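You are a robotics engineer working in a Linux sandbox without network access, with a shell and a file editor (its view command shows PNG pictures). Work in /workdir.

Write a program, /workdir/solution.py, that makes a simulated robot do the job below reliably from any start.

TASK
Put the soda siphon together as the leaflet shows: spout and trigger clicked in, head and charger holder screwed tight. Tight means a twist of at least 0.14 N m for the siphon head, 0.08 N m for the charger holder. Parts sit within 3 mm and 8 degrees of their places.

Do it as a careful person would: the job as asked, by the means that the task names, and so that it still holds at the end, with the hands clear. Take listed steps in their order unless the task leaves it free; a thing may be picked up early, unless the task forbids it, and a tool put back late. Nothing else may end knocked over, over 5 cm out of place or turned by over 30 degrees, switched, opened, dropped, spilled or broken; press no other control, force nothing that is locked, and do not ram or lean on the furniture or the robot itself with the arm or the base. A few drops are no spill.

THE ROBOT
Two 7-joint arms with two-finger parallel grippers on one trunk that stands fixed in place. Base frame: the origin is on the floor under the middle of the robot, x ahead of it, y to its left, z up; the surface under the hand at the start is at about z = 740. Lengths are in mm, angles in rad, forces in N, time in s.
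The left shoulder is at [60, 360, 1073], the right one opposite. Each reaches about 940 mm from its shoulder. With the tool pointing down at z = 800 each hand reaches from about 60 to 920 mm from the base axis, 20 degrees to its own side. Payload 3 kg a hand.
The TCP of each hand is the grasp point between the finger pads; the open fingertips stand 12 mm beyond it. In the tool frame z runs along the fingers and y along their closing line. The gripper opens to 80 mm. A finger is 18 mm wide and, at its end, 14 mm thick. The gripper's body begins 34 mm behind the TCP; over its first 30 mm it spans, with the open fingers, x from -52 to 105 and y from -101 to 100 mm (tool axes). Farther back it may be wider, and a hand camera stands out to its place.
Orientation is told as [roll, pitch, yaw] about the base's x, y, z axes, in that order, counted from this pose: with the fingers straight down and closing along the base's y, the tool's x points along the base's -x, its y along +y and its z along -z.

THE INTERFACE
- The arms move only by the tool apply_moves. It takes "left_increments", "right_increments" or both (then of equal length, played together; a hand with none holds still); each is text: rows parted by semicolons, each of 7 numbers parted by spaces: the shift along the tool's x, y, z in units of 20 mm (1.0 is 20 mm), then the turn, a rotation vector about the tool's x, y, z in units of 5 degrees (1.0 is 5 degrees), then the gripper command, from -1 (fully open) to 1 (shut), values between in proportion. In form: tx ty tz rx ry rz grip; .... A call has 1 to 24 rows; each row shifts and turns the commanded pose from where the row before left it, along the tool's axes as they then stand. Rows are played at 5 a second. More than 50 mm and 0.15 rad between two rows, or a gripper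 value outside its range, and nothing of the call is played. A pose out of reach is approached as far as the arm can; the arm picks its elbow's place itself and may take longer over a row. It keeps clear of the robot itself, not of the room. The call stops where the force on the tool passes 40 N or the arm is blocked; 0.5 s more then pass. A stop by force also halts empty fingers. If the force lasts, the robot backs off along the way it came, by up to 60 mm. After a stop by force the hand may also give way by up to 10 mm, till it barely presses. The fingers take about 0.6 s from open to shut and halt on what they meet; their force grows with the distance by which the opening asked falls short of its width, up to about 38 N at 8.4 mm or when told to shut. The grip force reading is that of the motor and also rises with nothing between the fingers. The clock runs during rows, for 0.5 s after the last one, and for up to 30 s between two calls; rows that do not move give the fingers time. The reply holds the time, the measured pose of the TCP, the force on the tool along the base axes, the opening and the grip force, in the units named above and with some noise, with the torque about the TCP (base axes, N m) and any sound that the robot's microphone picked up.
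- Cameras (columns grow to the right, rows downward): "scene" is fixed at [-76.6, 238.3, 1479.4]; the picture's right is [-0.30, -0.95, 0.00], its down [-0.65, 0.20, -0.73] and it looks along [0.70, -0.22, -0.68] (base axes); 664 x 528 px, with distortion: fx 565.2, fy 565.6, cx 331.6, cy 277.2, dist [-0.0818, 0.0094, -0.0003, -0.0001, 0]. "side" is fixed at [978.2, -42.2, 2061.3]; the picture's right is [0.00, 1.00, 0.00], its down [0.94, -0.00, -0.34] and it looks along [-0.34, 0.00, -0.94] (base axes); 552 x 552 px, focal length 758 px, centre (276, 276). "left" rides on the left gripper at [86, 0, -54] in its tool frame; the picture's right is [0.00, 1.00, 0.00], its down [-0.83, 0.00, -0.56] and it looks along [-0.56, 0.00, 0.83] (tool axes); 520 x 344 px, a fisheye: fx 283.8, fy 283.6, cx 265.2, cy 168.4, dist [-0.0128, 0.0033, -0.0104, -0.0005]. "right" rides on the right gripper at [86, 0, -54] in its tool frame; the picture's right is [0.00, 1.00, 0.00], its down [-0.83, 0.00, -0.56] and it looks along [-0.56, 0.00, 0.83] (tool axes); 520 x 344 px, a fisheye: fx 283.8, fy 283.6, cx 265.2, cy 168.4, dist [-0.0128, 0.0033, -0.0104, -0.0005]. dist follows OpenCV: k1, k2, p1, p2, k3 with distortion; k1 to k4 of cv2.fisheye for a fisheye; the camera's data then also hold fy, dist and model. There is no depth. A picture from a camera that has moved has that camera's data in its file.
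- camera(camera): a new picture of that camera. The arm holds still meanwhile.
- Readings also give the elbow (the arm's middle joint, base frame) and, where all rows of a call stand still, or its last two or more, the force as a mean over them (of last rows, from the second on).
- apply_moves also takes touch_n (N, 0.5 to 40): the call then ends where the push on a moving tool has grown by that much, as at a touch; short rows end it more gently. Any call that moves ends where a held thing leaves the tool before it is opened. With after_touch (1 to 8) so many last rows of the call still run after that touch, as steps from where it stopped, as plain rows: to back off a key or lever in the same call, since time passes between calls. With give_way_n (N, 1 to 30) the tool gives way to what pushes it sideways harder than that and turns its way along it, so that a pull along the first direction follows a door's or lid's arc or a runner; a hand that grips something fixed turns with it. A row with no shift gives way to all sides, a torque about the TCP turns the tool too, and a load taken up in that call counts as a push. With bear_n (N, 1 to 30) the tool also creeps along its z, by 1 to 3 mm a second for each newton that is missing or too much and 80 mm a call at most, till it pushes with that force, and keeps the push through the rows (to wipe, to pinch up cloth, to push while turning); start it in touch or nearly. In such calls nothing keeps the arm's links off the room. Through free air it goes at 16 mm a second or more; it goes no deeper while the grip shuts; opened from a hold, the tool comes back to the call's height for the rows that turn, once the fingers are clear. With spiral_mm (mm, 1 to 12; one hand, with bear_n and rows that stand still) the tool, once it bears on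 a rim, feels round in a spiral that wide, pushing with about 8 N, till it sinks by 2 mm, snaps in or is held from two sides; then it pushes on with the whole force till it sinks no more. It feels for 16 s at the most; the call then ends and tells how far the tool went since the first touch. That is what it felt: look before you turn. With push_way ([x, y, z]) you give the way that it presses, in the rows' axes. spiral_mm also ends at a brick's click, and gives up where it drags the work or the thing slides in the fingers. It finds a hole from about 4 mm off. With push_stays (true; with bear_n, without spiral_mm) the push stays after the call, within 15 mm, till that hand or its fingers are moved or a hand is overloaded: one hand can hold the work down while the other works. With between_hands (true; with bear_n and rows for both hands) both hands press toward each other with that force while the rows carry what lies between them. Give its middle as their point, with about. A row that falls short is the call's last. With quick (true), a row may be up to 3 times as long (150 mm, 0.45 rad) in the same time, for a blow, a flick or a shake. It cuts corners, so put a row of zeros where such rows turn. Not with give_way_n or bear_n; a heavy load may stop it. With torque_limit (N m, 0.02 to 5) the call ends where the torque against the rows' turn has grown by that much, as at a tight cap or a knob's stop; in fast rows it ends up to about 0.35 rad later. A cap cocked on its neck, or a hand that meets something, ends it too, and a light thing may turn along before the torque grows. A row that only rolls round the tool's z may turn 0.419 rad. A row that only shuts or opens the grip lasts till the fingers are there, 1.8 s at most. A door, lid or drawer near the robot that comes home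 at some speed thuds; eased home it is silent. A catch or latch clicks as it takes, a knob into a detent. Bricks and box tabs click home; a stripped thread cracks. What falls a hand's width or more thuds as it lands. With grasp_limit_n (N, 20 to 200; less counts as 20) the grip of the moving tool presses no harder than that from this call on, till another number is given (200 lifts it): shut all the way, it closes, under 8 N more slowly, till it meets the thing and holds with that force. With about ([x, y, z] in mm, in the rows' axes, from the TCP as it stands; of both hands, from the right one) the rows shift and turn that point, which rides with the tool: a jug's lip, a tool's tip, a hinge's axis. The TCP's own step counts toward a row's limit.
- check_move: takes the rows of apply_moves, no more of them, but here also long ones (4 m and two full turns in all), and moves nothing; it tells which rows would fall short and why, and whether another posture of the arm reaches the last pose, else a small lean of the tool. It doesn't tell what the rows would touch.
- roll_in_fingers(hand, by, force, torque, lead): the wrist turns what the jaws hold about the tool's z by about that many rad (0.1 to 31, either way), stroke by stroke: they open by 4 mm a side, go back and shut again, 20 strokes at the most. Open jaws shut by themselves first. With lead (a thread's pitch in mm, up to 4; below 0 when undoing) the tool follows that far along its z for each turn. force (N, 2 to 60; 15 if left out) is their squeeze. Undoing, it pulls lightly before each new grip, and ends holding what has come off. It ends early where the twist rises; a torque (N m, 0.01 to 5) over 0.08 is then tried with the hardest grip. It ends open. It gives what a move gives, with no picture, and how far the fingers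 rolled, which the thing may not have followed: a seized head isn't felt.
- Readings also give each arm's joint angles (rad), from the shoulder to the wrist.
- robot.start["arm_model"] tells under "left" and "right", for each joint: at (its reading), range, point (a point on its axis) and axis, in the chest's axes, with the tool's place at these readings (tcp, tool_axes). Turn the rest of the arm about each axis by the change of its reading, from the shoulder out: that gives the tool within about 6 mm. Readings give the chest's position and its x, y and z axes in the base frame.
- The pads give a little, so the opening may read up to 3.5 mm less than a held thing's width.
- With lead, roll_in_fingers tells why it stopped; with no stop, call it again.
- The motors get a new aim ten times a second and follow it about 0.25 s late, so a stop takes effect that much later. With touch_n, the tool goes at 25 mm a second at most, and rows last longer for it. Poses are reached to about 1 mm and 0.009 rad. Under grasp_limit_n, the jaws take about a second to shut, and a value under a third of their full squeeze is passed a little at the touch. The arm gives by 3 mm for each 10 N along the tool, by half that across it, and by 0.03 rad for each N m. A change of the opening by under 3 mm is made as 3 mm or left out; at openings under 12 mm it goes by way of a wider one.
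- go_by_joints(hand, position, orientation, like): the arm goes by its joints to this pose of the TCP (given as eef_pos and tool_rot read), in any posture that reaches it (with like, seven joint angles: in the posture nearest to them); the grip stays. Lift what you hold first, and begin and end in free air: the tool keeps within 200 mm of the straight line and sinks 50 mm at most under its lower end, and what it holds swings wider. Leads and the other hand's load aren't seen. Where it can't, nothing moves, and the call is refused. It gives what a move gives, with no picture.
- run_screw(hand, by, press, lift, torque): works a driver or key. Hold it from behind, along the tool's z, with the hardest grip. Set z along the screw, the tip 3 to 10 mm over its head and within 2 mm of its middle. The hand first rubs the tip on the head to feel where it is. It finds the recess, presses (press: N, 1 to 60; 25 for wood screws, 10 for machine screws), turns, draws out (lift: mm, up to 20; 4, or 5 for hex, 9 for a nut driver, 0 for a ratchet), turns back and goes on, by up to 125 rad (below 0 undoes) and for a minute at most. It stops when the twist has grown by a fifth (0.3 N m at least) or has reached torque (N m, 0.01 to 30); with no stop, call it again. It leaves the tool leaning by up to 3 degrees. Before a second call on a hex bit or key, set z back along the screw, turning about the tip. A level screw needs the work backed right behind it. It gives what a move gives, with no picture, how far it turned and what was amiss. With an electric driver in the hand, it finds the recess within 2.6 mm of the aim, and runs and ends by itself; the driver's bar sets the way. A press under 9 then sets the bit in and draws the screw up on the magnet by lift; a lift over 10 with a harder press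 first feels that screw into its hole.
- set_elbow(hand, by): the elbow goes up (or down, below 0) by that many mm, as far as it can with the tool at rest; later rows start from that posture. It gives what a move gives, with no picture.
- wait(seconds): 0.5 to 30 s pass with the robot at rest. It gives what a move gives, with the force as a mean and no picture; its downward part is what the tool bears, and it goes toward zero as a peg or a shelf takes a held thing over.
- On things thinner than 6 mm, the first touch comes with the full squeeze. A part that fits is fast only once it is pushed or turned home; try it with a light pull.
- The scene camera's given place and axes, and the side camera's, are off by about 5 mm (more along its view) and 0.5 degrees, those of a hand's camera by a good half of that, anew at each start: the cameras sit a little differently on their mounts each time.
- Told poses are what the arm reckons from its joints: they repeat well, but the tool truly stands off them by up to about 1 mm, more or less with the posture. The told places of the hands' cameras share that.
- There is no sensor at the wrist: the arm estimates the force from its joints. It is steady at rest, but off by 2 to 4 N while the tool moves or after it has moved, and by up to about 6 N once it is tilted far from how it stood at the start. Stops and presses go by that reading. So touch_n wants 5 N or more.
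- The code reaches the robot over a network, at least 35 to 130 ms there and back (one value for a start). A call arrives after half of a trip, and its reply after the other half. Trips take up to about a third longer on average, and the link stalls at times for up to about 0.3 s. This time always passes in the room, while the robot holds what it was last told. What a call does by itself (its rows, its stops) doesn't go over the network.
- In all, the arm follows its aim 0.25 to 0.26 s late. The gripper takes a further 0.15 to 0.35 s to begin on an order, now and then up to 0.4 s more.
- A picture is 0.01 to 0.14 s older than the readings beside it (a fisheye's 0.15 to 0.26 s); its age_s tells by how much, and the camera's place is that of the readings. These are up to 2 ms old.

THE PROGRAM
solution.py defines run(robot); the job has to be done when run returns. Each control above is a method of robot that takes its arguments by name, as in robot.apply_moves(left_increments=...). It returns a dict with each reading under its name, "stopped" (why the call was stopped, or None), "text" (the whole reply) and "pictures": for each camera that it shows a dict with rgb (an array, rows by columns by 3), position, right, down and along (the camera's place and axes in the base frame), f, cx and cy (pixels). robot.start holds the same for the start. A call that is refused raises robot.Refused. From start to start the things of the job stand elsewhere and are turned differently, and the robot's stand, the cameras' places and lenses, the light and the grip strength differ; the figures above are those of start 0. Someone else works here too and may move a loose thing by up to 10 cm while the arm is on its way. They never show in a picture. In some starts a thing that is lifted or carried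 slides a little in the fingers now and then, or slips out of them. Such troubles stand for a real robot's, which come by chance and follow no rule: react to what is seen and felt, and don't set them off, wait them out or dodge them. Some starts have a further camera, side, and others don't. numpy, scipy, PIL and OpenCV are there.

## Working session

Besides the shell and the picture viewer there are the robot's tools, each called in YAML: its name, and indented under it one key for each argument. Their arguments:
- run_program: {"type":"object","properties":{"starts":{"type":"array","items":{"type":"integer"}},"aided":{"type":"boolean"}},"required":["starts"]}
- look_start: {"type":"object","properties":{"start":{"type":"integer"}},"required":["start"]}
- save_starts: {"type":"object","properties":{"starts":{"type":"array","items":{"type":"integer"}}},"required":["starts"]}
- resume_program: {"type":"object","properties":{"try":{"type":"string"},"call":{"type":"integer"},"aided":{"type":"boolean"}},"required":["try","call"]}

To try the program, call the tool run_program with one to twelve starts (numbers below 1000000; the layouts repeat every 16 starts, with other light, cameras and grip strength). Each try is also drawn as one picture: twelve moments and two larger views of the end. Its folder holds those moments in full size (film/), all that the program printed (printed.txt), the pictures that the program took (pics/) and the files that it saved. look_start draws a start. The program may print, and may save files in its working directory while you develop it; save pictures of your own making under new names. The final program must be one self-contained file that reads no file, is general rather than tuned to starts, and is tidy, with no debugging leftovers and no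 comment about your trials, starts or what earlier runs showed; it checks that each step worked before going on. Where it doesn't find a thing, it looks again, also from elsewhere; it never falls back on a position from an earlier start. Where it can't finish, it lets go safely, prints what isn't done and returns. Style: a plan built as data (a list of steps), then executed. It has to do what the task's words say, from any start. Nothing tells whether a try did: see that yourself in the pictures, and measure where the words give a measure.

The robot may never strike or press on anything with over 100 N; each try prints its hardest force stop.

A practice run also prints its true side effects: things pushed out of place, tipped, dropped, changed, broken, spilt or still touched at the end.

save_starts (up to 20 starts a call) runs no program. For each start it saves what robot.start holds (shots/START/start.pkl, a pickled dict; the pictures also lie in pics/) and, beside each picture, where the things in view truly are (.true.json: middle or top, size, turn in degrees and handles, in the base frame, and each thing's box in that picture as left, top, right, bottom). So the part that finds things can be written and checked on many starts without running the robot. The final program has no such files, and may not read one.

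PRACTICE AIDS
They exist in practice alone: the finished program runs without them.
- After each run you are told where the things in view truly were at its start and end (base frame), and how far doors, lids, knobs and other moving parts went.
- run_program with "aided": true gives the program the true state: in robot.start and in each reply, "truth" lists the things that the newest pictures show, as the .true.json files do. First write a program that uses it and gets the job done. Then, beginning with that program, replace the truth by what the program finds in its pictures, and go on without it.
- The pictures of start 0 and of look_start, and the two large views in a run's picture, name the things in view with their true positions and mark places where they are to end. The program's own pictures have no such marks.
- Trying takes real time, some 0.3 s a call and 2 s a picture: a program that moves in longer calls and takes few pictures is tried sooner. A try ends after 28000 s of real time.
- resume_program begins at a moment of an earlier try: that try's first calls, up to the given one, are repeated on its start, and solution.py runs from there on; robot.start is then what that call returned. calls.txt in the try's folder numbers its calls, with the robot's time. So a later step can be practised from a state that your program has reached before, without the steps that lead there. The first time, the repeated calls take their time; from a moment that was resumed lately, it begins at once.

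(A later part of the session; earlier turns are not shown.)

```bash
cd /workdir && ls && wc -l src/*.py dbg.py && cat src/a_geometry.py src/b_shapes.py src/b_things.py
```

```text
bt1.py
build.py
cal0.py
cd1.py
crop.py
cs.py
dbg.py
dev.py
dims.py
dims2.py
e1.py
e2.py
e3.py
e4.py
e5.py
ed.py
exp.py
fd1.py
fd2.py
fd3.py
fing.py
grid.py
lg.sh
lib0.py
lib1.py
lib2.py
lib3.py
mont.py
or1.py
ov1.py
par.pkl
pics
pl1.py
pl2.py
pl3.py
pl4.py
pl5.py
pl6.py
po.pkl
ray.py
rs.py
runs
s4.py
shapes0.py
shots
solution.py
sp1.py
src
src_v1
src_v2
start0
sv.py
t1.py
t2.py
t3.py
t4.py
t5.py
tmp1.py
v
   157 src/a_geometry.py
   119 src/b_shapes.py
   160 src/b_things.py
   143 src/c_arm.py
    98 src/d_body.py
   233 src/e_vision.py
   134 src/f_finder.py
   270 src/g_pilot.py
   195 src/h_scout.py
   319 src/i_porter.py
   267 src/j_fitter.py
    50 src/z_plan.py
   120 dbg.py
  2265 total
"""Puts the soda siphon together with two arms and their hand cameras."""

import itertools
from dataclasses import dataclass, field, replace
from functools import cache, cached_property

import cv2
import numpy as np
from numpy.linalg import inv as inverse
from scipy import ndimage
from scipy.spatial import ConvexHull
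from scipy.spatial.transform import Rotation

# ---------------------------------------------------------------- geometry
# A pose is a 4 x 4 matrix; lengths are in mm.

X, Y, Z = np.eye(3)
HANDS = ("left", "right")
OTHER = {"left": "right", "right": "left"}
TOOL_DOWN = np.diag([-1.0, 1.0, -1.0])


class Trouble(Exception):
    """A step did not work; it may be tried again."""


class Refusal(Trouble):
    """The robot would not take a call, and nothing moved."""


def norm(v):
    return np.linalg.norm(v, axis=-1)


def unit(v):
    v = np.asarray(v, float)
    return v / np.maximum(norm(v), 1e-12)[..., None]


def pose(position=(0, 0, 0), axes=np.eye(3)):
    out = np.eye(4)
    out[:3, :3], out[:3, 3] = axes, position
    return out


def shift(x=0.0, y=0.0, z=0.0):
    return pose((x, y, z))


def turn(axis, degrees):
    return pose(axes=Rotation.from_rotvec(unit(axis) * np.radians(degrees)).as_matrix())


def nudge(six):
    """The pose of a shift and a rotation vector."""
    return pose(six[:3], Rotation.from_rotvec(six[3:]).as_matrix())


def raised(frames, height):
    frames = np.array(frames)
    frames[..., 2, 3] += height
    return frames


def carry(frame, points):
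    return np.asarray(points, float) @ frame[:3, :3].T + frame[:3, 3]


def axes_zy(z, y):
    z = unit(z)
    y = unit(y - z * np.dot(y, z))
    return np.column_stack([np.cross(y, z), y, z])


def heading(degrees):
    return np.array([np.cos(np.radians(degrees)), np.sin(np.radians(degrees)), 0.0])


def bearing(v):
    return np.degrees(np.arctan2(v[1], v[0]))


def angle_between(a, b):
    return np.degrees(np.arccos(np.clip(np.dot(unit(a), unit(b)), -1, 1)))


def rotation_between(a, b):
    """The rotation vector that takes pose a to pose b, in a's axes."""
    return Rotation.from_matrix(a[:3, :3].T @ b[:3, :3]).as_rotvec()


def between(a, b, step, angle):
    """Evenly spaced poses from a (left out) to b."""
    spin, way = rotation_between(a, b), b[:3, 3] - a[:3, 3]
    count = int(max(1, np.ceil(norm(way) / step), np.ceil(norm(spin) / angle)))
    return [pose(a[:3, 3] + way * s, a[:3, :3] @ Rotation.from_rotvec(spin * s).as_matrix())
            for s in np.arange(1, count + 1) / count]


def lattice(low, high, step):
    lines = [np.linspace(a, b, int(np.ceil((b - a) / step)) + 1) for a, b in zip(low, high)]
    return np.stack(np.meshgrid(*lines, indexing="ij"), -1).reshape(-1, len(lines))


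@dataclass
class Solid:
    """A box, or a cylinder along z, about the origin of its frame."""
    frame: np.ndarray
    half: tuple
    round: bool = False

    def distance(self, points):
        local = np.abs((points - self.frame[:3, 3]) @ self.frame[:3, :3])
        if self.round:
            over = np.stack([norm(local[..., :2]) - self.half[0], local[..., 2] - self.half[2]], -1)
        else:
            over = local - self.half
        return norm(np.maximum(over, 0)) + np.minimum(over.max(-1), 0)

    def hides(self, points, eye, shrink=0.5):
        """Whether it stands between each point and the eye."""
        start = (points - self.frame[:3, 3]) @ self.frame[:3, :3]
        way = (eye - points) @ self.frame[:3, :3]
        way = np.where(np.abs(way) < 1e-9, 1e-9, way)
        half = np.maximum(np.array(self.half) - shrink, 0.01)
        a, b = (-half - start) / way, (half - start) / way
        enter, leave = np.minimum(a, b).max(1), np.maximum(a, b).min(1)
        if self.round:
            square = np.sum(way[:, :2] ** 2, 1)
            middle = -np.sum(start[:, :2] * way[:, :2], 1) / square
            spread = np.sqrt(np.maximum(middle ** 2 - (np.sum(start[:, :2] ** 2, 1) - half[0] ** 2) / square, 0))
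            enter, leave = np.maximum(enter, middle - spread), np.minimum(leave, middle + spread)
        return (leave > np.maximum(enter, 0)) & (enter < 1)

    def moved(self, frame):
        return Solid(frame @ self.frame, self.half, self.round)

    def grown(self, margin):
        return Solid(self.frame, tuple(np.add(self.half, margin)), self.round)

    def balls(self, radius):
        """Balls (x, y, z, r) that fill it."""
        radius = min(radius, *self.half)
        inner = np.array(self.half) - radius
        points = lattice(-inner, inner, radius * 1.3)
        if self.round:
            points[:, :2] *= (inner[0] / np.maximum(norm(points[:, :2]), max(inner[0], 1e-9)))[:, None]
        return np.column_stack([carry(self.frame, points), np.full(len(points), radius)])


def box(low, high, frame=np.eye(4)):
    low, high = np.array(low, float), np.array(high, float)
    return Solid(frame @ pose((low + high) / 2), tuple((high - low) / 2))


def cylinder(radius, bottom, top, frame=np.eye(4)):
    return Solid(frame @ shift(z=(bottom + top) / 2), (radius, radius, (top - bottom) / 2), True)


# ---------------------------------------------------------------- shapes and the edges that they show

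def spaced(length, spacing):
    count = max(1, int(round(length / spacing)))
    return (np.arange(count) + 0.5) / count


class Shape:
    """A rigid body of blocks and turned pieces."""

    def __init__(self, spacing=2.0):
        self.spacing = spacing
        self.hull = []
        self.core = []
        self.creases = np.zeros((0, 4, 3))
        self.flanks = np.zeros((0, 9))

    def crease(self, frame, points, *directions):
        """Adds edge points, with the edge's direction and the normals of the faces on both sides."""
        rows = [carry(frame, points)] + [np.broadcast_to(d, np.shape(points)) @ frame[:3, :3].T for d in directions]
        self.creases = np.concatenate([self.creases, np.stack(rows, 1)])

    def block(self, low, high, frame=np.eye(4), solid=True):
        corners, axes = np.array([low, high], float), np.eye(3)
        for along, i, j in itertools.product(range(3), (0, 1), (0, 1)):
            length = high[along] - low[along]
            u, v = (along + 1) % 3, (along + 2) % 3
            if length > 0 and all(k or high[w] > low[w] for k, w in ((i, u), (j, v))):
                points = (np.outer(low[along] + length * spaced(length, self.spacing), axes[along])
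                          + corners[i, u] * axes[u] + corners[j, v] * axes[v])
                faces = (axes[u] * (2 * i - 1), axes[v] * (2 * j - 1)) if solid else (Z, Z)
                self.crease(frame, points, axes[along], *faces)
        if solid:
            self.hull.append(box(low, high, frame))
            self.core.append(self.hull[-1])
        return self

    def slot(self, middle, size):
        """The rim of a square hole in a top face."""
        half = np.array([size[0], size[1], 0]) / 2
        return self.block(middle - half, middle + half, solid=False)

    def ring(self, radius, z, frame=np.eye(4), faces=((0, 1), (0, 1))):
        angles = 2 * np.pi * spaced(2 * np.pi * radius, self.spacing)
        out = np.column_stack([np.cos(angles), np.sin(angles), 0 * angles])
        self.crease(frame, radius * out + z * Z, np.cross(Z, out), *[r * out + up * Z for r, up in faces])
        return self

    def turned(self, profile, frame=np.eye(4)):
        """A piece turned about z; its profile (radius, z) runs round the outside from bottom to top."""
        profile = np.array(profile, float)
        normals = unit(np.diff(profile, axis=0)[:, ::-1] * [1, -1])
        for corner, before, after in zip(profile[1:], normals, normals[1:]):
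            self.ring(*corner, frame, (before, after))
        for a, b, normal in zip(profile, profile[1:], normals):
            if b[1] > a[1]:
                self.hull.append(cylinder(max(a[0], b[0]), a[1], b[1], frame))
                self.core.append(cylinder(min(a[0], b[0]), a[1], b[1], frame))
                rows = [np.r_[carry(frame, z * Z), frame[:3, 2], r, normal]
                        for r, z in a + np.outer(spaced(norm(b - a), self.spacing), b - a)]
                self.flanks = np.vstack([self.flanks, rows])
        return self

    def hollowed(self, radius, depth):
        """Lets its top piece be looked into."""
        piece = self.core.pop()
        outer, top = piece.half[0], piece.frame[2, 3] + piece.half[2]
        self.core.append(cylinder(outer, top - 2 * piece.half[2], top - depth))
        self.core += [box((radius, -0.32 * outer, top - depth - 1), (outer - 1, 0.32 * outer, top), turn(Z, angle))
                      for angle in range(0, 360, 36)]
        return self

    def edges(self, eye):
        """The edges seen from a point in the shape's frame: points, directions, and which are outlines."""
        points, along, one, other = self.creases.transpose(1, 0, 2)
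        sight = unit(eye - points)
        facing = np.stack([np.sum(one * sight, 1), np.sum(other * sight, 1)])
        agree = np.sum(one * other, 1)
        outline = (facing.max(0) > 0) & (facing.min(0) <= 0)
        seen = outline | ((facing.min(0) > 0.15) & ((agree < 0.8) | (agree > 0.9999)))
        found = [(points[seen], along[seen], outline[seen])]
        centre, axis, (radius, out, up) = self.flanks[:, :3], self.flanks[:, 3:6], self.flanks[:, 6:].T
        height = np.sum((eye - centre) * axis, 1)
        flat = eye - centre - height[:, None] * axis
        cosine = (radius - up * height / out) / np.maximum(norm(flat), 1e-6)
        seen = np.abs(cosine) < 0.98
        for side in (-1, 1):
            sine = side * np.sqrt(np.maximum(1 - cosine ** 2, 0))
            spoke = cosine[:, None] * unit(flat) + sine[:, None] * np.cross(axis, unit(flat))
            found.append(((centre + radius[:, None] * spoke)[seen], (out[:, None] * axis - up[:, None] * spoke)[seen],
                          seen[seen]))
        points, along, outline = (np.concatenate(column) for column in zip(*found))
        seen = np.ones(len(points), bool)
        for solid in self.core:
            seen &= ~solid.hides(points, eye)
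        return points[seen], along[seen], outline[seen]

    @cached_property
    def balls(self):
        return np.vstack([solid.balls(8) for solid in self.hull])

    @cached_property
    def points(self):
        return self.creases[:, 0]

    @cached_property
    def middle(self):
        return (self.points.min(0) + self.points.max(0)) / 2

    @cached_property
    def size(self):
        return np.ptp(self.points, axis=0)

    def resting(self, up):
        """Its pose on the plane z = 0 with the given side up and its middle over the origin."""
        axes = axes_zy(up, Y if abs(up[1]) < 0.8 else X).T
        return pose(np.r_[-(axes @ self.middle)[:2], -(self.points @ axes[2]).min()], axes)


# ---------------------------------------------------------------- the things of the job
# Each shape has z up as it sits in the finished siphon; spout and trigger point along their y.

NECK_TOP = 180.0
WING_TOP = 42.0
BOSS_TOP = 56.0
TENON = 12.0
PLATE_TOP = 8.0
LEAFLET_LENGTH = 310.0
SOCKETS = {"spout": shift(0, 33, WING_TOP), "trigger": shift(0, -35, WING_TOP) @ turn(Z, 180)}
TUBE_HOLE = shift(55, 45, PLATE_TOP)
SPOUT_PIPE = shift(0, 7, 11) @ turn(X, -90)
SPOUT_END = SPOUT_PIPE @ shift(z=24.5) @ turn(X, -47)
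LEVER = shift(0, 7, 13.3) @ turn(X, 15)
DOME = [(8.9 * np.cos(a), 56.3 + 8.7 * np.sin(a)) for a in np.radians([0, 18, 36, 54, 72])]

SHAPES = {
    "bottle": Shape(3).turned([(0, 0), (44.7, 0), (44.7, 125.4), (38, 144), (29.1, 154.8), (19.6, 164.2),
                               (19.6, NECK_TOP), (15.7, NECK_TOP), (15.7, 171)]).hollowed(15.7, 9),
    "block": (Shape(4).block((-80, -70, 0), (80, 70, PLATE_TOP)).block((-80, 20, PLATE_TOP), (80, 70, 40))
              .block((-46, -56, PLATE_TOP), (-24, -34, 22)).block((25, -58, PLATE_TOP), (45, -32, 22))
              .ring(10.5, 40, shift(0, 45)).ring(9.4, 40, shift(-55, 45))),
    "sleeve": Shape(1.5).turned([(0, 0), (9.9, 0), (9.9, 60), (15, 60), (15, 63), (6.3, 63), (6.3, 50)]),
    "seal": Shape(1.5).turned([(0, 0), (14.9, 0), (14.9, 9), (5.8, 9), (5.8, 0)]),
    "tube": Shape(2).turned([(0, 0), (4.5, 0), (4.5, 168.5), (8.9, 168.5), (8.9, 182), (0, 182)]),
    "head": (Shape(1.5).turned([(0, 0), (24.4, 0), (24.9, 40), (10.7, 42.5), (10.7, BOSS_TOP), (6.4, BOSS_TOP),
                                (4.7, 54)])
             .block((-8.2, 24.5, 22.4), (8.2, 41.2, WING_TOP)).slot(SOCKETS["spout"][:3, 3], (8.7, 8.7))
             .block((-6.7, -45.2, 22.4), (6.7, -24.5, WING_TOP)).slot(SOCKETS["trigger"][:3, 3], (5.6, 12.7))),
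    "spout": (Shape(1.2).block((-6.6, -6.6, 0), (6.6, 6.6, 16.6)).block((-3.8, -3.8, -11.8), (3.8, 3.8, 0))
              .turned([(3.5, 0), (3.5, 24.5)], SPOUT_PIPE).turned([(3.5, 0), (3.5, 16), (0, 16)], SPOUT_END)),
    "trigger": (Shape(1.2).block((-6.5, -7.3, 0), (6.5, 7.3, 16.9)).block((-2.4, -5.8, -TENON), (2.4, 5.8, 0))
                .block((-7.2, 0, -2.3), (7.2, 39.1, 2.3), LEVER)),
    "charger": Shape(1.5).turned([(0, 0), (4.2, 0), (4.2, 10.2), (8.9, 20.2)] + DOME + [(0, 65)]),
    "holder": Shape(2).turned([(11.3, 10), (11.3, 0), (14.8, 0), (14.8, 70.3), (11.3, 75), (0, 75)]),
}

ROUND = ("bottle", "sleeve", "seal", "tube", "charger", "holder")

# Turns that leave a thing looking much the same.
TWINS = {"head": [turn(Z, 180)], "holder": [shift(z=75) @ turn(Y, 180) @ turn(Z, 180)]}

# Which way is up, in a thing's own axes: as it is laid out, and as it may lie after a fall.
USUAL_RESTS = dict.fromkeys(SHAPES, [Z]) | {
    "spout": [(side, -0.085, 0) for side in (-1, 1)],
    "trigger": [(side, -0.015, 0.075) for side in (-1, 1)],
    "tube": [(1, 0, 0.026)],
    "holder": [X],
}
FALLEN_RESTS = dict.fromkeys(SHAPES, []) | {
    "sleeve": [(1, 0, 0.085), -Z],
    "head": [-Z] + [(x * a, y * b, z) for x, y, z in ((0.92, 0.39, 0), (0.7, 0.255, -0.664))
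                    for a in (-1, 1) for b in (-1, 1)],
    "spout": [(0, -0.362, -0.932), Y],
    "trigger": [(0, 0.167, -0.986), (0, -0.643, 0.766)],
    "charger": [X],
    "holder": [Z, -Z],
}

# The ranges of View.looks on each thing.
ANY = (-9, 9)
RED = [(0.56, 9), (-9, 0.32), ANY, ANY]
STEEL = [(-0.1, 0.27), ANY, (-0.8, 9), (0.48, 9)]
PAINTS = {
    "bottle": [(-9, -0.12), ANY, ANY, ANY],
    "block": [(0.26, 0.55), (0.25, 0.6), ANY, ANY],
    "sleeve": [(-0.1, 0.14), (-9, 0.2), (0, 9), ANY],
    "seal": [(0.5, 9), (0.36, 9), ANY, ANY],
    "tube": [(-0.1, 0.2), (-9, 0.28), ANY, (0.4, 9)],
    "head": [(-0.1, 0.2), (-9, 0.2), (-9, -0.6), ANY],
    "spout": STEEL, "trigger": RED, "charger": STEEL, "holder": RED,
}
PAINT_BLUR = (0.16, 0.16, 0.4, 0.5)


@dataclass
class Joint:
    """How a part sits on the thing that takes it. Heights count from where it ends."""
    host: str
    home: np.ndarray
    clear: float  # the height at which its lower end is level with the siphon's top
    rim: float  # the height at which its lower end meets the narrow way in
    loose: float  # the greatest height at which it may be let go
    rest: float = 0.0  # the height at which it stops until it is pushed or turned home
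    press: float = 0.0  # a fingertip's push, in N, that helps it home
    pitch: float = 0.0


JOINTS = {
    "sleeve": Joint("bottle", shift(z=111), 69, 60, 25, press=6),
    "seal": Joint("bottle", shift(z=174), 6, 6, 7, press=10),
    "tube": Joint("bottle", shift(z=14.5), 168.5, 168.5, 25, press=6),
    "head": Joint("bottle", shift(z=165), 32, 15, 7, rest=6, pitch=2),
    "spout": Joint("head", SOCKETS["spout"], TENON, TENON, 3, rest=2.2, press=26),
    "trigger": Joint("head", SOCKETS["trigger"], TENON, TENON, 3, rest=2.2, press=26),
    "charger": Joint("head", shift(z=46), 10, 10, 2),
    "holder": Joint("head", shift(z=44), 67, 12, 6, rest=4.5, pitch=1.5),
}


@dataclass
class Pinch:
    """A place at which a part can be taken."""
    point: tuple
    line: np.ndarray  # the closing line; on a round part it may be turned about the axis
    width: float
    pads: list  # where the point may lie on the pads, as the tool's x and z
    lean: float = -1.0  # how far the hand may lean for putting the part in with this pinch


CLEARANCE = 13.0  # how much wider than a part the fingers open
CORNERS = [(-4, 8), (4, 8)]
TIPS = [(-6, 10), (6, 10)]
PINCHES = {
    "sleeve": [Pinch((0, 0, 61.5), Y, 30, [(0, 7)], 60),
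               Pinch((0, 0, 40), Y, 19.8, [(0, 7)] + CORNERS), Pinch((0, 0, 10), Y, 19.8, [(0, 4)])],
    "seal": [Pinch((0, 0, 6.5), Y, 29.8, [(0, 9.5), (-4, 9.5), (4, 9.5)], 0)],
    "tube": [Pinch((0, 0, 175), Y, 17.8, [(0, 6)] + CORNERS, 60)],
    "head": [Pinch((0, 0, 28), X, 49.8, [(0, 2), (0, 7)], 45),
             Pinch((0, 35, 32), X, 16.4, [(0, 7)]), Pinch((0, -37, 32), X, 13.4, [(0, 7)]),
             Pinch((0, 21, 21), Z, 42, [(0, 7)]), Pinch((0, -21, 21), Z, 42, [(0, 7)])],
    "spout": [Pinch((0, 0, 9), X, 13.4, [(0, 6), (0, 9)], 45),
              Pinch((0, 0, -6), Y, 7.6, [(-4, 7), (4, 7)] + CORNERS + TIPS), Pinch((0, 0, -6), X, 7.6, [(0, 7)]),
              Pinch((0, -1, 2.4), Z, 28.4, [(0, 7)] + CORNERS + TIPS)],
    "trigger": [Pinch((0, -4, 9), X, 13.6, [(0, 6), (0, 9)], 45),
                Pinch((0, 0, -6), Y, 11.6, [(-4, 7), (4, 7)] + CORNERS + TIPS), Pinch((0, 0, -6), X, 4.8, [(0, 7)]),
                Pinch((0, -2, 2.4), Z, 28.9, [(0, 7)] + CORNERS + TIPS)],
    "charger": [Pinch((0, 0, 48), Y, 17.8, [(0, 4), (0, 8)] + CORNERS, 60)],
    "holder": [Pinch((0, 0, 58), Y, 29.6, [(0, 4), (0, 8)], 60), Pinch((0, 0, 14), Y, 29.6, [(0, 4)])],
}
GENTLE = {"sleeve": 20, "seal": 20, "tube": 20}


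@dataclass(frozen=True)
class Grip:
    """A pose of the tool in a part's frame. Grips of one kind differ by a turn about a round part's axis."""
    pose: np.ndarray
    width: float
    kind: int = -1
    cost: float = 0.0
    final: bool = False  # the part can be put in with it
    firm: bool = True  # the part stays as it lay when the fingers shut

    @property
    def span(self):
        return self.width + CLEARANCE


@dataclass
class Load:
    """A part in a hand."""
    name: str
    grip: Grip

    @property
    def seat(self):
        """The part's pose in the tool's frame."""
        return inverse(self.grip.pose)
```

```bash
cd /workdir && cat src/c_arm.py src/d_body.py dbg.py build.py
```

```text
# ---------------------------------------------------------------- the arms' shape and reach

FINGERTIP = 12.0
WRIST_BACK, WRIST_ASIDE = 207.0, 88.0
EASY_STRETCH, FULL_STRETCH = 700.0, 715.0
HAND_BODY = [box((-22, -103, -116), (22, 103, -35)), box((-53, -19, -92), (-20, 19, -50)),
             box((68, -17, -90), (108, 17, -50)), box((20, -12, -108), (75, 12, -70)),
             cylinder(34, -120, -92)]
HAND_BALLS = np.vstack([solid.balls(11) for solid in HAND_BODY])
FINGER = [box((-9, 0, -9), (9, 14, FINGERTIP)), box((-10, 6, -22), (10, 21, -9)), box((-11, 12, -37), (11, 27, -20))]
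FINGER_BALLS = np.vstack([solid.balls(radius) for solid, radius in zip(FINGER, (2.5, 4, 5))])


def finger_solids(opening):
    return [solid.moved(turn(Z, side) @ shift(y=opening / 2)) for side in (0, 180) for solid in FINGER]


def finger_balls(opening):
    one = FINGER_BALLS + [0, opening / 2, 0, 0]
    return np.vstack([one, one * [1, -1, 1, 1]])


def carry_balls(frames, balls):
    """Balls riding on each of several frames."""
    frames = np.asarray(frames)
    centres = balls[:, :3] @ frames[:, :3, :3].transpose(0, 2, 1) + frames[:, None, :3, 3]
    return np.concatenate([centres, np.broadcast_to(balls[:, 3:], centres.shape[:2] + (1,))], -1)


class Arm:
    """Kinematics of one arm, for many postures at once."""

    def __init__(self, model, chest):
        self.at = np.array(model["at"])
        self.low, self.high = np.array(model["range"]).T
        self.points = carry(chest, model["point"])
        self.axes = unit(np.array(model["axis"]) @ chest[:3, :3].T)
        tool_axes = np.array(model["tool_axes"]).T
        self.tool = chest @ pose(model["tcp"], axes_zy(tool_axes[:, 2], tool_axes[:, 1]))
        self.shoulder = self.points[0]
        self.cross = np.array([np.cross(axis, np.eye(3)).T for axis in self.axes])
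        self.link_balls = self.shape()

    def shape(self):
        """Balls round the links, by the joint that carries them."""
        def rod(a, b, radius):
            count = int(norm(b - a) // 45) + 2
            return np.column_stack([np.linspace(a, b, count), np.full(count, radius)])

        point, axis = self.points, self.axes
        forearm = axis[4] * np.sign(np.dot(axis[4], point[4] - point[3]))
        wrist, back = point[4], -self.tool[:3, 2]
        flange = self.tool[:3, 3] + 160 * back
        outward = np.sign(self.shoulder[1])
        bulge = wrist - 80 * outward * axis[5] * np.sign(axis[5, 1])
        return {2: np.vstack([rod((point[1] + point[2]) / 2, point[2], 68),
                              rod(point[3] - 55 * axis[3], point[3] + 55 * axis[3], 64)]),
                4: np.vstack([rod(wrist - 384 * forearm, wrist - 200 * forearm, 60),
                              rod(wrist - 200 * forearm, bulge - 90 * forearm, 50), rod(bulge - 90 * forearm, bulge, 50)]),
                5: np.vstack([rod(wrist, flange + 47 * back, 56), rod(flange, flange + 90 * back, 48)]),
                6: np.r_[carry(self.tool, (0, 58 * outward, -140)), 32][None]}

    def chain(self, joints):
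        """How each link has moved from the model's posture."""
        moved, links = np.tile(np.eye(4), (len(joints), 1, 1)), []
        for angle, cross, point in zip((joints - self.at).T, self.cross, self.points):
            step = np.tile(np.eye(4), (len(joints), 1, 1))
            step[:, :3, :3] += np.sin(angle)[:, None, None] * cross + (1 - np.cos(angle))[:, None, None] * (cross @ cross)
            step[:, :3, 3] = point - step[:, :3, :3] @ point
            moved = moved @ step
            links.append(moved)
        return links

    def tools(self, joints):
        return self.chain(np.atleast_2d(joints))[-1] @ self.tool

    def balls(self, joints):
        links = self.chain(np.atleast_2d(joints))
        return np.concatenate([carry_balls(links[j], balls) for j, balls in self.link_balls.items()], 1)

    def margin(self, joints):
        """How far the postures are from the joints' ends and from a stretched elbow, in rad."""
        room = np.minimum(joints - self.low, self.high - joints)
        room[..., 3] = np.minimum(room[..., 3], joints[..., 3] - 0.52)
        return room.min(-1)

    def stretch(self, tools):
        """About how far the wrist is from the shoulder at each pose of the tool."""
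        way = tools[:, :3, 3] - WRIST_BACK * tools[:, :3, 2] - self.shoulder
        along = np.sum(way * tools[:, :3, 2], 1)
        return np.hypot(along, norm(way - along[:, None] * tools[:, :3, 2]) - WRIST_ASIDE)

    def within_reach(self, tools):
        """The poses, drawn level toward the shoulder as far as need be."""
        tools = np.array(tools)
        for _ in range(4):
            back = unit((self.shoulder - tools[:, :3, 3]) * [1, 1, 0])
            tools[:, :3, 3] += back * np.maximum(self.stretch(tools) - EASY_STRETCH, 0)[:, None]
        return tools

    def roll_room(self, joints):
        """How many degrees the tool can roll back and on."""
        rooms = np.degrees([joints[6] - self.low[6], self.high[6] - joints[6]]) - 12
        return rooms if np.dot(self.axes[6], self.tool[:3, 2]) > 0 else rooms[::-1]

    def elbow_up(self, targets):
        """A rough posture for each target, with the elbow up."""
        joints = np.tile([0.0, 0.3, 0.0, 1.6, 0.0, 1.3, 0.0], (len(targets), 1))
        way = targets[:, :3, 3] - WRIST_BACK * targets[:, :3, 2] - self.shoulder
        joints[:, 0] = np.arctan2(way[:, 1], way[:, 0]) * np.sign(self.axes[0, 2])
        links = self.chain(joints)
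        have = links[6] @ self.tool
        roll = np.arctan2(np.sum(targets[:, :3, 0] * have[:, :3, 1], -1), np.sum(targets[:, :3, 0] * have[:, :3, 0], -1))
        middle = (self.low[6] + self.high[6]) / 2
        roll *= np.sign(np.dot(self.axes[6], self.tool[:3, 2]))
        joints[:, 6] = (roll - middle + np.pi) % (2 * np.pi) - np.pi + middle
        return np.clip(joints, self.low + 0.05, self.high - 0.05)

    def solve(self, targets, seeds=None, rounds=40):
        """Postures for the targets, and which of them are reached."""
        targets = np.asarray(targets)
        joints = self.elbow_up(targets) if seeds is None else np.array(np.broadcast_to(seeds, (len(targets), 7)))
        low, high = self.low + 0.03, self.high - 0.03
        low[3] = 0.5
        for index in range(rounds + 1):
            links = np.stack(self.chain(joints), 1)
            have = links[:, 6] @ self.tool
            spin = Rotation.from_matrix(targets[:, :3, :3] @ have[:, :3, :3].transpose(0, 2, 1)).as_rotvec()
            error = np.hstack([(targets[:, :3, 3] - have[:, :3, 3]) / 300, spin])
            if index == rounds or (index > 5 and np.abs(error).max() < 1e-4):
                break
            axes = np.einsum("njab,jb->nja", links[:, :, :3, :3], self.axes)
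            points = np.einsum("njab,jb->nja", links[:, :, :3, :3], self.points) + links[:, :, :3, 3]
            jacobian = np.concatenate([np.cross(axes, have[:, None, :3, 3] - points) / 300, axes], 2)
            solver = jacobian @ np.linalg.inv(jacobian.transpose(0, 2, 1) @ jacobian + 2e-3 * np.eye(6))
            wish = np.maximum(low + 0.3 - joints, 0) - np.maximum(joints - high + 0.3, 0)
            wish[:, 2] -= 0.3 * joints[:, 2]
            wish *= seeds is None and index < rounds - 12
            step = wish + np.einsum("njk,nk->nj", solver, error - np.einsum("njk,nj->nk", jacobian, wish))
            joints = np.clip(joints + step / np.maximum(1, np.abs(step).max(1, keepdims=True) / 0.35), low, high)
        return joints, (norm(error[:, :3]) < 1 / 300) & (norm(error[:, 3:]) < 0.005)


# ---------------------------------------------------------------- the robot's controls

CAMERA_MOUNT = pose((86.3, 0, -54.3), np.column_stack([Y, unit((-0.827, 0, -0.562)), unit((-0.562, 0, 0.827))]))
WIDEST = 80.0
MOST_ROWS = 24


def camera_at(position, target, down):
    """The tool's pose that puts its camera at a position, looking at a target."""
    along = unit(np.subtract(target, position))
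    return pose(position, axes_zy(along, down)) @ inverse(CAMERA_MOUNT)


class Body:
    """The robot's controls in terms of poses, with its newest readings."""

    def __init__(self, robot):
        self.robot = robot
        self.readings = dict(robot.start)
        chest = pose(robot.start["chest position"], np.array(robot.start["chest axes"]).T)
        self.arms = {hand: Arm(robot.start["arm_model"][hand], chest) for hand in HANDS}
        self.sounds = []
        self.asked = dict.fromkeys(HANDS, WIDEST)
        self.mounts = dict.fromkeys(HANDS, CAMERA_MOUNT)
        self.offsets = dict.fromkeys(HANDS, np.zeros(3))
        self.errors = dict.fromkeys(HANDS, (np.zeros(3), np.eye(3)))

    def call(self, control, **arguments):
        try:
            reply = getattr(self.robot, control)(**arguments)
        except self.robot.Refused as refusal:
            raise Refusal(f"{control} was refused: {refusal}") from refusal
        self.readings.update(reply)
        self.sounds += [line for line in reply["text"].splitlines() if line.startswith("heard")]
        return reply

    def told(self, hand):
        axes = Rotation.from_euler("xyz", self.readings[f"{hand}_tool_rot"]).as_matrix()
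        return pose(self.readings[f"{hand}_eef_pos"], axes @ TOOL_DOWN)

    def tool(self, hand):
        told, (way, spin) = self.told(hand), self.errors[hand]
        return pose(told[:3, 3] + way + self.offsets[hand], spin @ told[:3, :3])

    def look(self, hand):
        """Takes a picture; the camera's place also tells the tool's pose more finely than the readings."""
        self.call("wait", seconds=0.5)
        picture = self.call("camera", camera=hand)["pictures"][hand]
        tool = pose(picture["position"], axes_zy(picture["along"], picture["down"])) @ inverse(CAMERA_MOUNT)
        told = self.told(hand)
        self.errors[hand] = (tool[:3, 3] - told[:3, 3], tool[:3, :3] @ told[:3, :3].T)
        return View(picture, hand, self.tool(hand), self.opening(hand), self.mounts[hand])

    def joints(self, hand):
        return np.array(self.readings[f"{hand}_joint angles"], float)

    def opening(self, hand):
        return self.readings[f"{hand}_opening"]

    def force(self, hand):
        return np.array(self.readings[f"{hand}_ft_force"], float)

    def play(self, hand, steps, **options):
        """Plays steps (poses, each in the frame of the one before); tells why they stopped."""
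        grip = 1 - 2 * self.asked[hand] / WIDEST
        rows = [np.r_[step[:3, 3] / 20, np.degrees(rotation_between(np.eye(4), step)) / 5, grip] for step in steps]
        for first in range(0, len(rows), MOST_ROWS):
            text = "; ".join(" ".join(f"{value:.4f}" for value in row) for row in rows[first:first + MOST_ROWS])
            stopped = self.call("apply_moves", **{f"{hand}_increments": text}, **options)["stopped"]
            if stopped:
                return stopped
        return None

    def follow(self, hand, targets, step=40.0, angle=0.14, **options):
        """Goes in straight lines through the targets."""
        path = [self.tool(hand)]
        for target in targets:
            path += between(path[-1], target, step, angle)
        return self.play(hand, [inverse(a) @ b for a, b in zip(path, path[1:])], **options)

    def rest(self, hand, rows=1, **options):
        return self.play(hand, [np.eye(4)] * rows, **options)

    def roll(self, hand, degrees, step=22.5, **options):
        count = int(max(1, np.ceil(abs(degrees) / step)))
        return self.play(hand, [turn(Z, degrees / count)] * count, **options)

    def jaws(self, hand, opening, **options):
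        self.asked[hand] = float(np.clip(opening, 0, WIDEST))
        return self.rest(hand, **options)

    def swing(self, hand, target, joints):
        """Goes to the target by the joints."""
        angles = Rotation.from_matrix(target[:3, :3] @ TOOL_DOWN).as_euler("xyz")
        return self.call("go_by_joints", hand=hand, position=(target[:3, 3] - self.offsets[hand]).tolist(),
                         orientation=angles.tolist(), like=np.asarray(joints).tolist())["stopped"]


# ---- development logging
import pickle, time, traceback, os
np.set_printoptions(precision=1, suppress=True, linewidth=220)
class D:
    n = 0; data = []; f = None; body = None; depth = 0; truth = {}; tag = ''; t0 = 0
_NAMES = {'siphon bottle':'bottle','white filler sleeve':'sleeve','orange seal':'seal','dip tube':'tube','soda charger':'charger','siphon head':'head','steel spout':'spout','red trigger':'trigger','charger holder':'holder','drying block':'block'}
def L(*a):
    if D.f is None: D.f = open('log.txt', 'w')
    print(*a, file=D.f, flush=True)
def _P(T):
    return f"{T[:3,3]} z{np.round(T[:3,2],2).tolist()} yaw{bearing(T[:3,0]):.1f}"
_call = Body.call
def call(self, control, **a):
    D.n += 1; D.body = self
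    try: r = _call(self, control, **a)
    except Refusal as e:
        L(D.n, 'REFUSED', str(e)[:300]); raise
    if control == 'camera':
        D.pic = r
    elif control != 'wait' or a['seconds'] != 0.5:
        hs = [h for h in HANDS if f'{h}_increments' in a or a.get('hand') == h] or HANDS
        opt = {k: v for k, v in a.items() if 'incre' not in k and k not in ('like','position','orientation','hand','push_way')}
        for h in hs:
            rows = a.get(f'{h}_increments', '').count(';') + 1
            L(f"{D.n} t{r['clock']:.0f} {control[:2]}{rows}", ' '.join(f'{k[:5]}={v}' for k, v in opt.items()), h[0], self.tool(h)[:3,3], np.degrees(r[h+'_tool_rot']), 'F', r[h+'_ft_force'], 'Mz', r[h+'_moment'][2], 'op', r[h+'_opening'], 'q7', round(r[h+'_joint angles'][6], 2), 'STOP ' + r['stopped'][:130] if r['stopped'] else '')
        known = ('clock','chest','left_','right_','left joints','right joints','stopped in')
        for line in r['text'].split('\n'):
            if line.strip() and not line.startswith(known): L('     |', line[:200])
    for t in r.get('truth') or []:
        n = _NAMES.get(t['name'])
        if n:
            v = (t['centre'], t['yaw'], t['tilt'], t['foot_top_z'])
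            if D.truth.get(n) != v: L('     T', n, *v)
            D.truth[n] = v
    return r
Body.call = call
_look = Body.look
def look(self, h):
    v = _look(self, h); v.n = D.n; v.fits = []
    L(D.n, 'look', h[0], 'view', len(D.data))
    D.data.append(dict(hand=h, tag=D.tag, n=D.n, pic=v.picture, tool=v.tool, frame=v.frame, opening=v.opening, truth=D.pic.get('truth'), fits=v.fits))
    return v
Body.look = look
def _trace(cls, name, show=None):
    old = getattr(cls, name)
    def new(self, *a, **k):
        L('>' * (D.depth + 1), name, *[x for x in a if isinstance(x, (str, int))]); D.depth += 1; t = time.process_time()
        try: r = old(self, *a, **k)
        except Trouble as e:
            if not hasattr(e, 'seen'): e.seen = 1; L('!!', name, e)
            raise
        finally: D.depth -= 1
        if show: L('   =', name, show(self, r, *a), f'cpu{time.process_time()-t:.0f}')
        return r
    setattr(cls, name, new)
def _tilt(T): return round(angle_between(T[:3,2], -Z))
_trace(Scout, 'survey', lambda s, r: f"table {s.scene.table:.1f} " + ' '.join(f"{n}{carry(p, SHAPES[n].middle)}" for n, p in s.scene.places.items()))
_trace(Scout, 'spot', lambda s, r, n, *a: r and _P(s.scene.places[n]))
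_trace(Scout, 'confirm', lambda s, r, *a: _P(r))
_trace(Scout, 'watch', lambda s, r, h, p, t: f"{norm((s.body.tool(OTHER[h]) @ CAMERA_MOUNT)[:3,3] - p):.0f}")
_trace(Porter, 'plan_pick', lambda s, r, n: f"{r[0].hand} tilt {_tilt(r[0].poses[-1])} merit {r[0].merit:.1f} w{r[1].width} ready {r[2]} handover {r[3] is not None}")
for _n in ('pick', 'hand_over', 'set_down', 'let_go'): _trace(Porter, _n)
for _n in ('insert', 'press', 'visit', 'snap', 'withdraw'): _trace(Fitter, _n)
_trace(Fitter, 'align', lambda s, r, h, p: f"floor {r[1]} tool {_P(r[0])} change {(r[0]-p)[:3,3]} {np.degrees(rotation_between(p, r[0]))}")
_trace(Fitter, 'lower', lambda s, r, *a: r)
_trace(Fitter, 'stroke', lambda s, r, h, n: f"{r} turned {s.turned[n]:.0f}")
_misfit = Fitter.misfit
def misfit(self, n, p):
    r = _misfit(self, n, p); L('   = misfit', n, np.round(r, 2).tolist()); return r
Fitter.misfit = misfit
_SH = {id(s): n for n, s in SHAPES.items()}
_track = track
def track(shape, starts, shifts, views, *a, **k):
    r = _track(shape, starts, shifts, views, *a, **k); n = _SH[id(shape)]
    L(f'   track {n} {r.score:.2f} mid {carry(r.place, shape.middle)} {_P(r.place)} moved {(r.place - starts[0])[:3,3]} {np.degrees(rotation_between(starts[0], r.place))}')
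    for v in views: getattr(v, 'fits', []).append((n, r.place))
    return r
_judged = judged
def judged(name, found, views, blockers):
    r = _judged(name, found, views, blockers)
    if len(views) <= 2:
        L(f'   judged {name} {found.score:.2f} {r.score:.2f}')
        if len(views) == 1: getattr(views[0], 'fits', []).append((name, r.place))
    return r
_carry_out = carry_out
def _state(f):
    sc, b, p, k = f.scene, f.body, f.pilot, f.scout
    return dict(table=sc.table, places=sc.places, away=sc.away, siphon=sc.siphon, clutter=[(c.frame, c.half) for c in sc.clutter], mounts=b.mounts, offsets=b.offsets, errors=b.errors, asked=b.asked,
                loads={h: l and (l.name, l.seat, l.width) for h, l in p.loads.items()}, parked=p.parked, exits=p.exits, middle=k.middle, ground=k.ground, turned=f.turned,
                sight={n: [(v.n if hasattr(v, 'n') else 0, v.picture, v.hand, v.tool, v.opening) for v in V[:4]] for n, V in k.sightings.items() if n not in sc.siphon}, start={k: v for k, v in b.robot.start.items() if k != 'pictures'})
def carry_out(step, fitter):
    D.tag = step.text; L(f'==== {step.text} (after call {D.n})')
    if step is not PLAN[0]: pickle.dump(_state(fitter), open(f'state{D.n}.pkl', 'wb'))
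    r = _carry_out(step, fitter)
    return r
_run = run
def _resumed(robot, path, index):
    st = pickle.load(open(path, 'rb'))
    for k in st['start']:
        if k not in robot.start: robot.start[k] = st['start'][k]
    f = Fitter(Porter(Scout(Pilot(Body(robot), Scene(st['table'], st['places'], st['away'], st['siphon'], [Solid(*c) for c in st['clutter']])))))
    b = f.body; b.mounts, b.offsets, b.errors, b.asked = st['mounts'], st['offsets'], st['errors'], st['asked']
    f.pilot.loads = {h: l and Load(*l) for h, l in st['loads'].items()}; f.pilot.parked = st['parked']; f.pilot.exits = st['exits']
    f.scout.middle, f.scout.ground, f.turned = st['middle'], st['ground'], st['turned']
    f.scout.sightings = {n: [View(p, h, t, o, b.mounts[h]) for _, p, h, t, o in V] for n, V in st['sight'].items()}
    for step in PLAN[index[0]:index[1]]:
        if not carry_out(step, f): break
    carry_out(LAST_STEP, f)
def run(robot):
    t = time.process_time()
    try:
        if 'RESUME' in globals(): _resumed(robot, *RESUME)
        else: _run(robot)
    except Exception:
        L(traceback.format_exc()); print(traceback.format_exc()[-900:])
    finally:
        print(f"calls {D.n} clock {D.body.readings['clock']:.0f} cpu {time.process_time()-t:.0f} views {len(D.data)}")
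        pickle.dump(D.data, open('data.pkl', 'wb'))
import glob,sys
def source(extra=(),only=None):
    fs=sorted(glob.glob('/workdir/src/*.py'))
    if only: fs=[f for f in fs if f.split('/')[-1][0] in only]
    return ''.join(open(f).read() for f in list(fs)+list(extra))
if __name__=='__main__':
    open('/workdir/solution.py','w').write(source(sys.argv[1:]))
```

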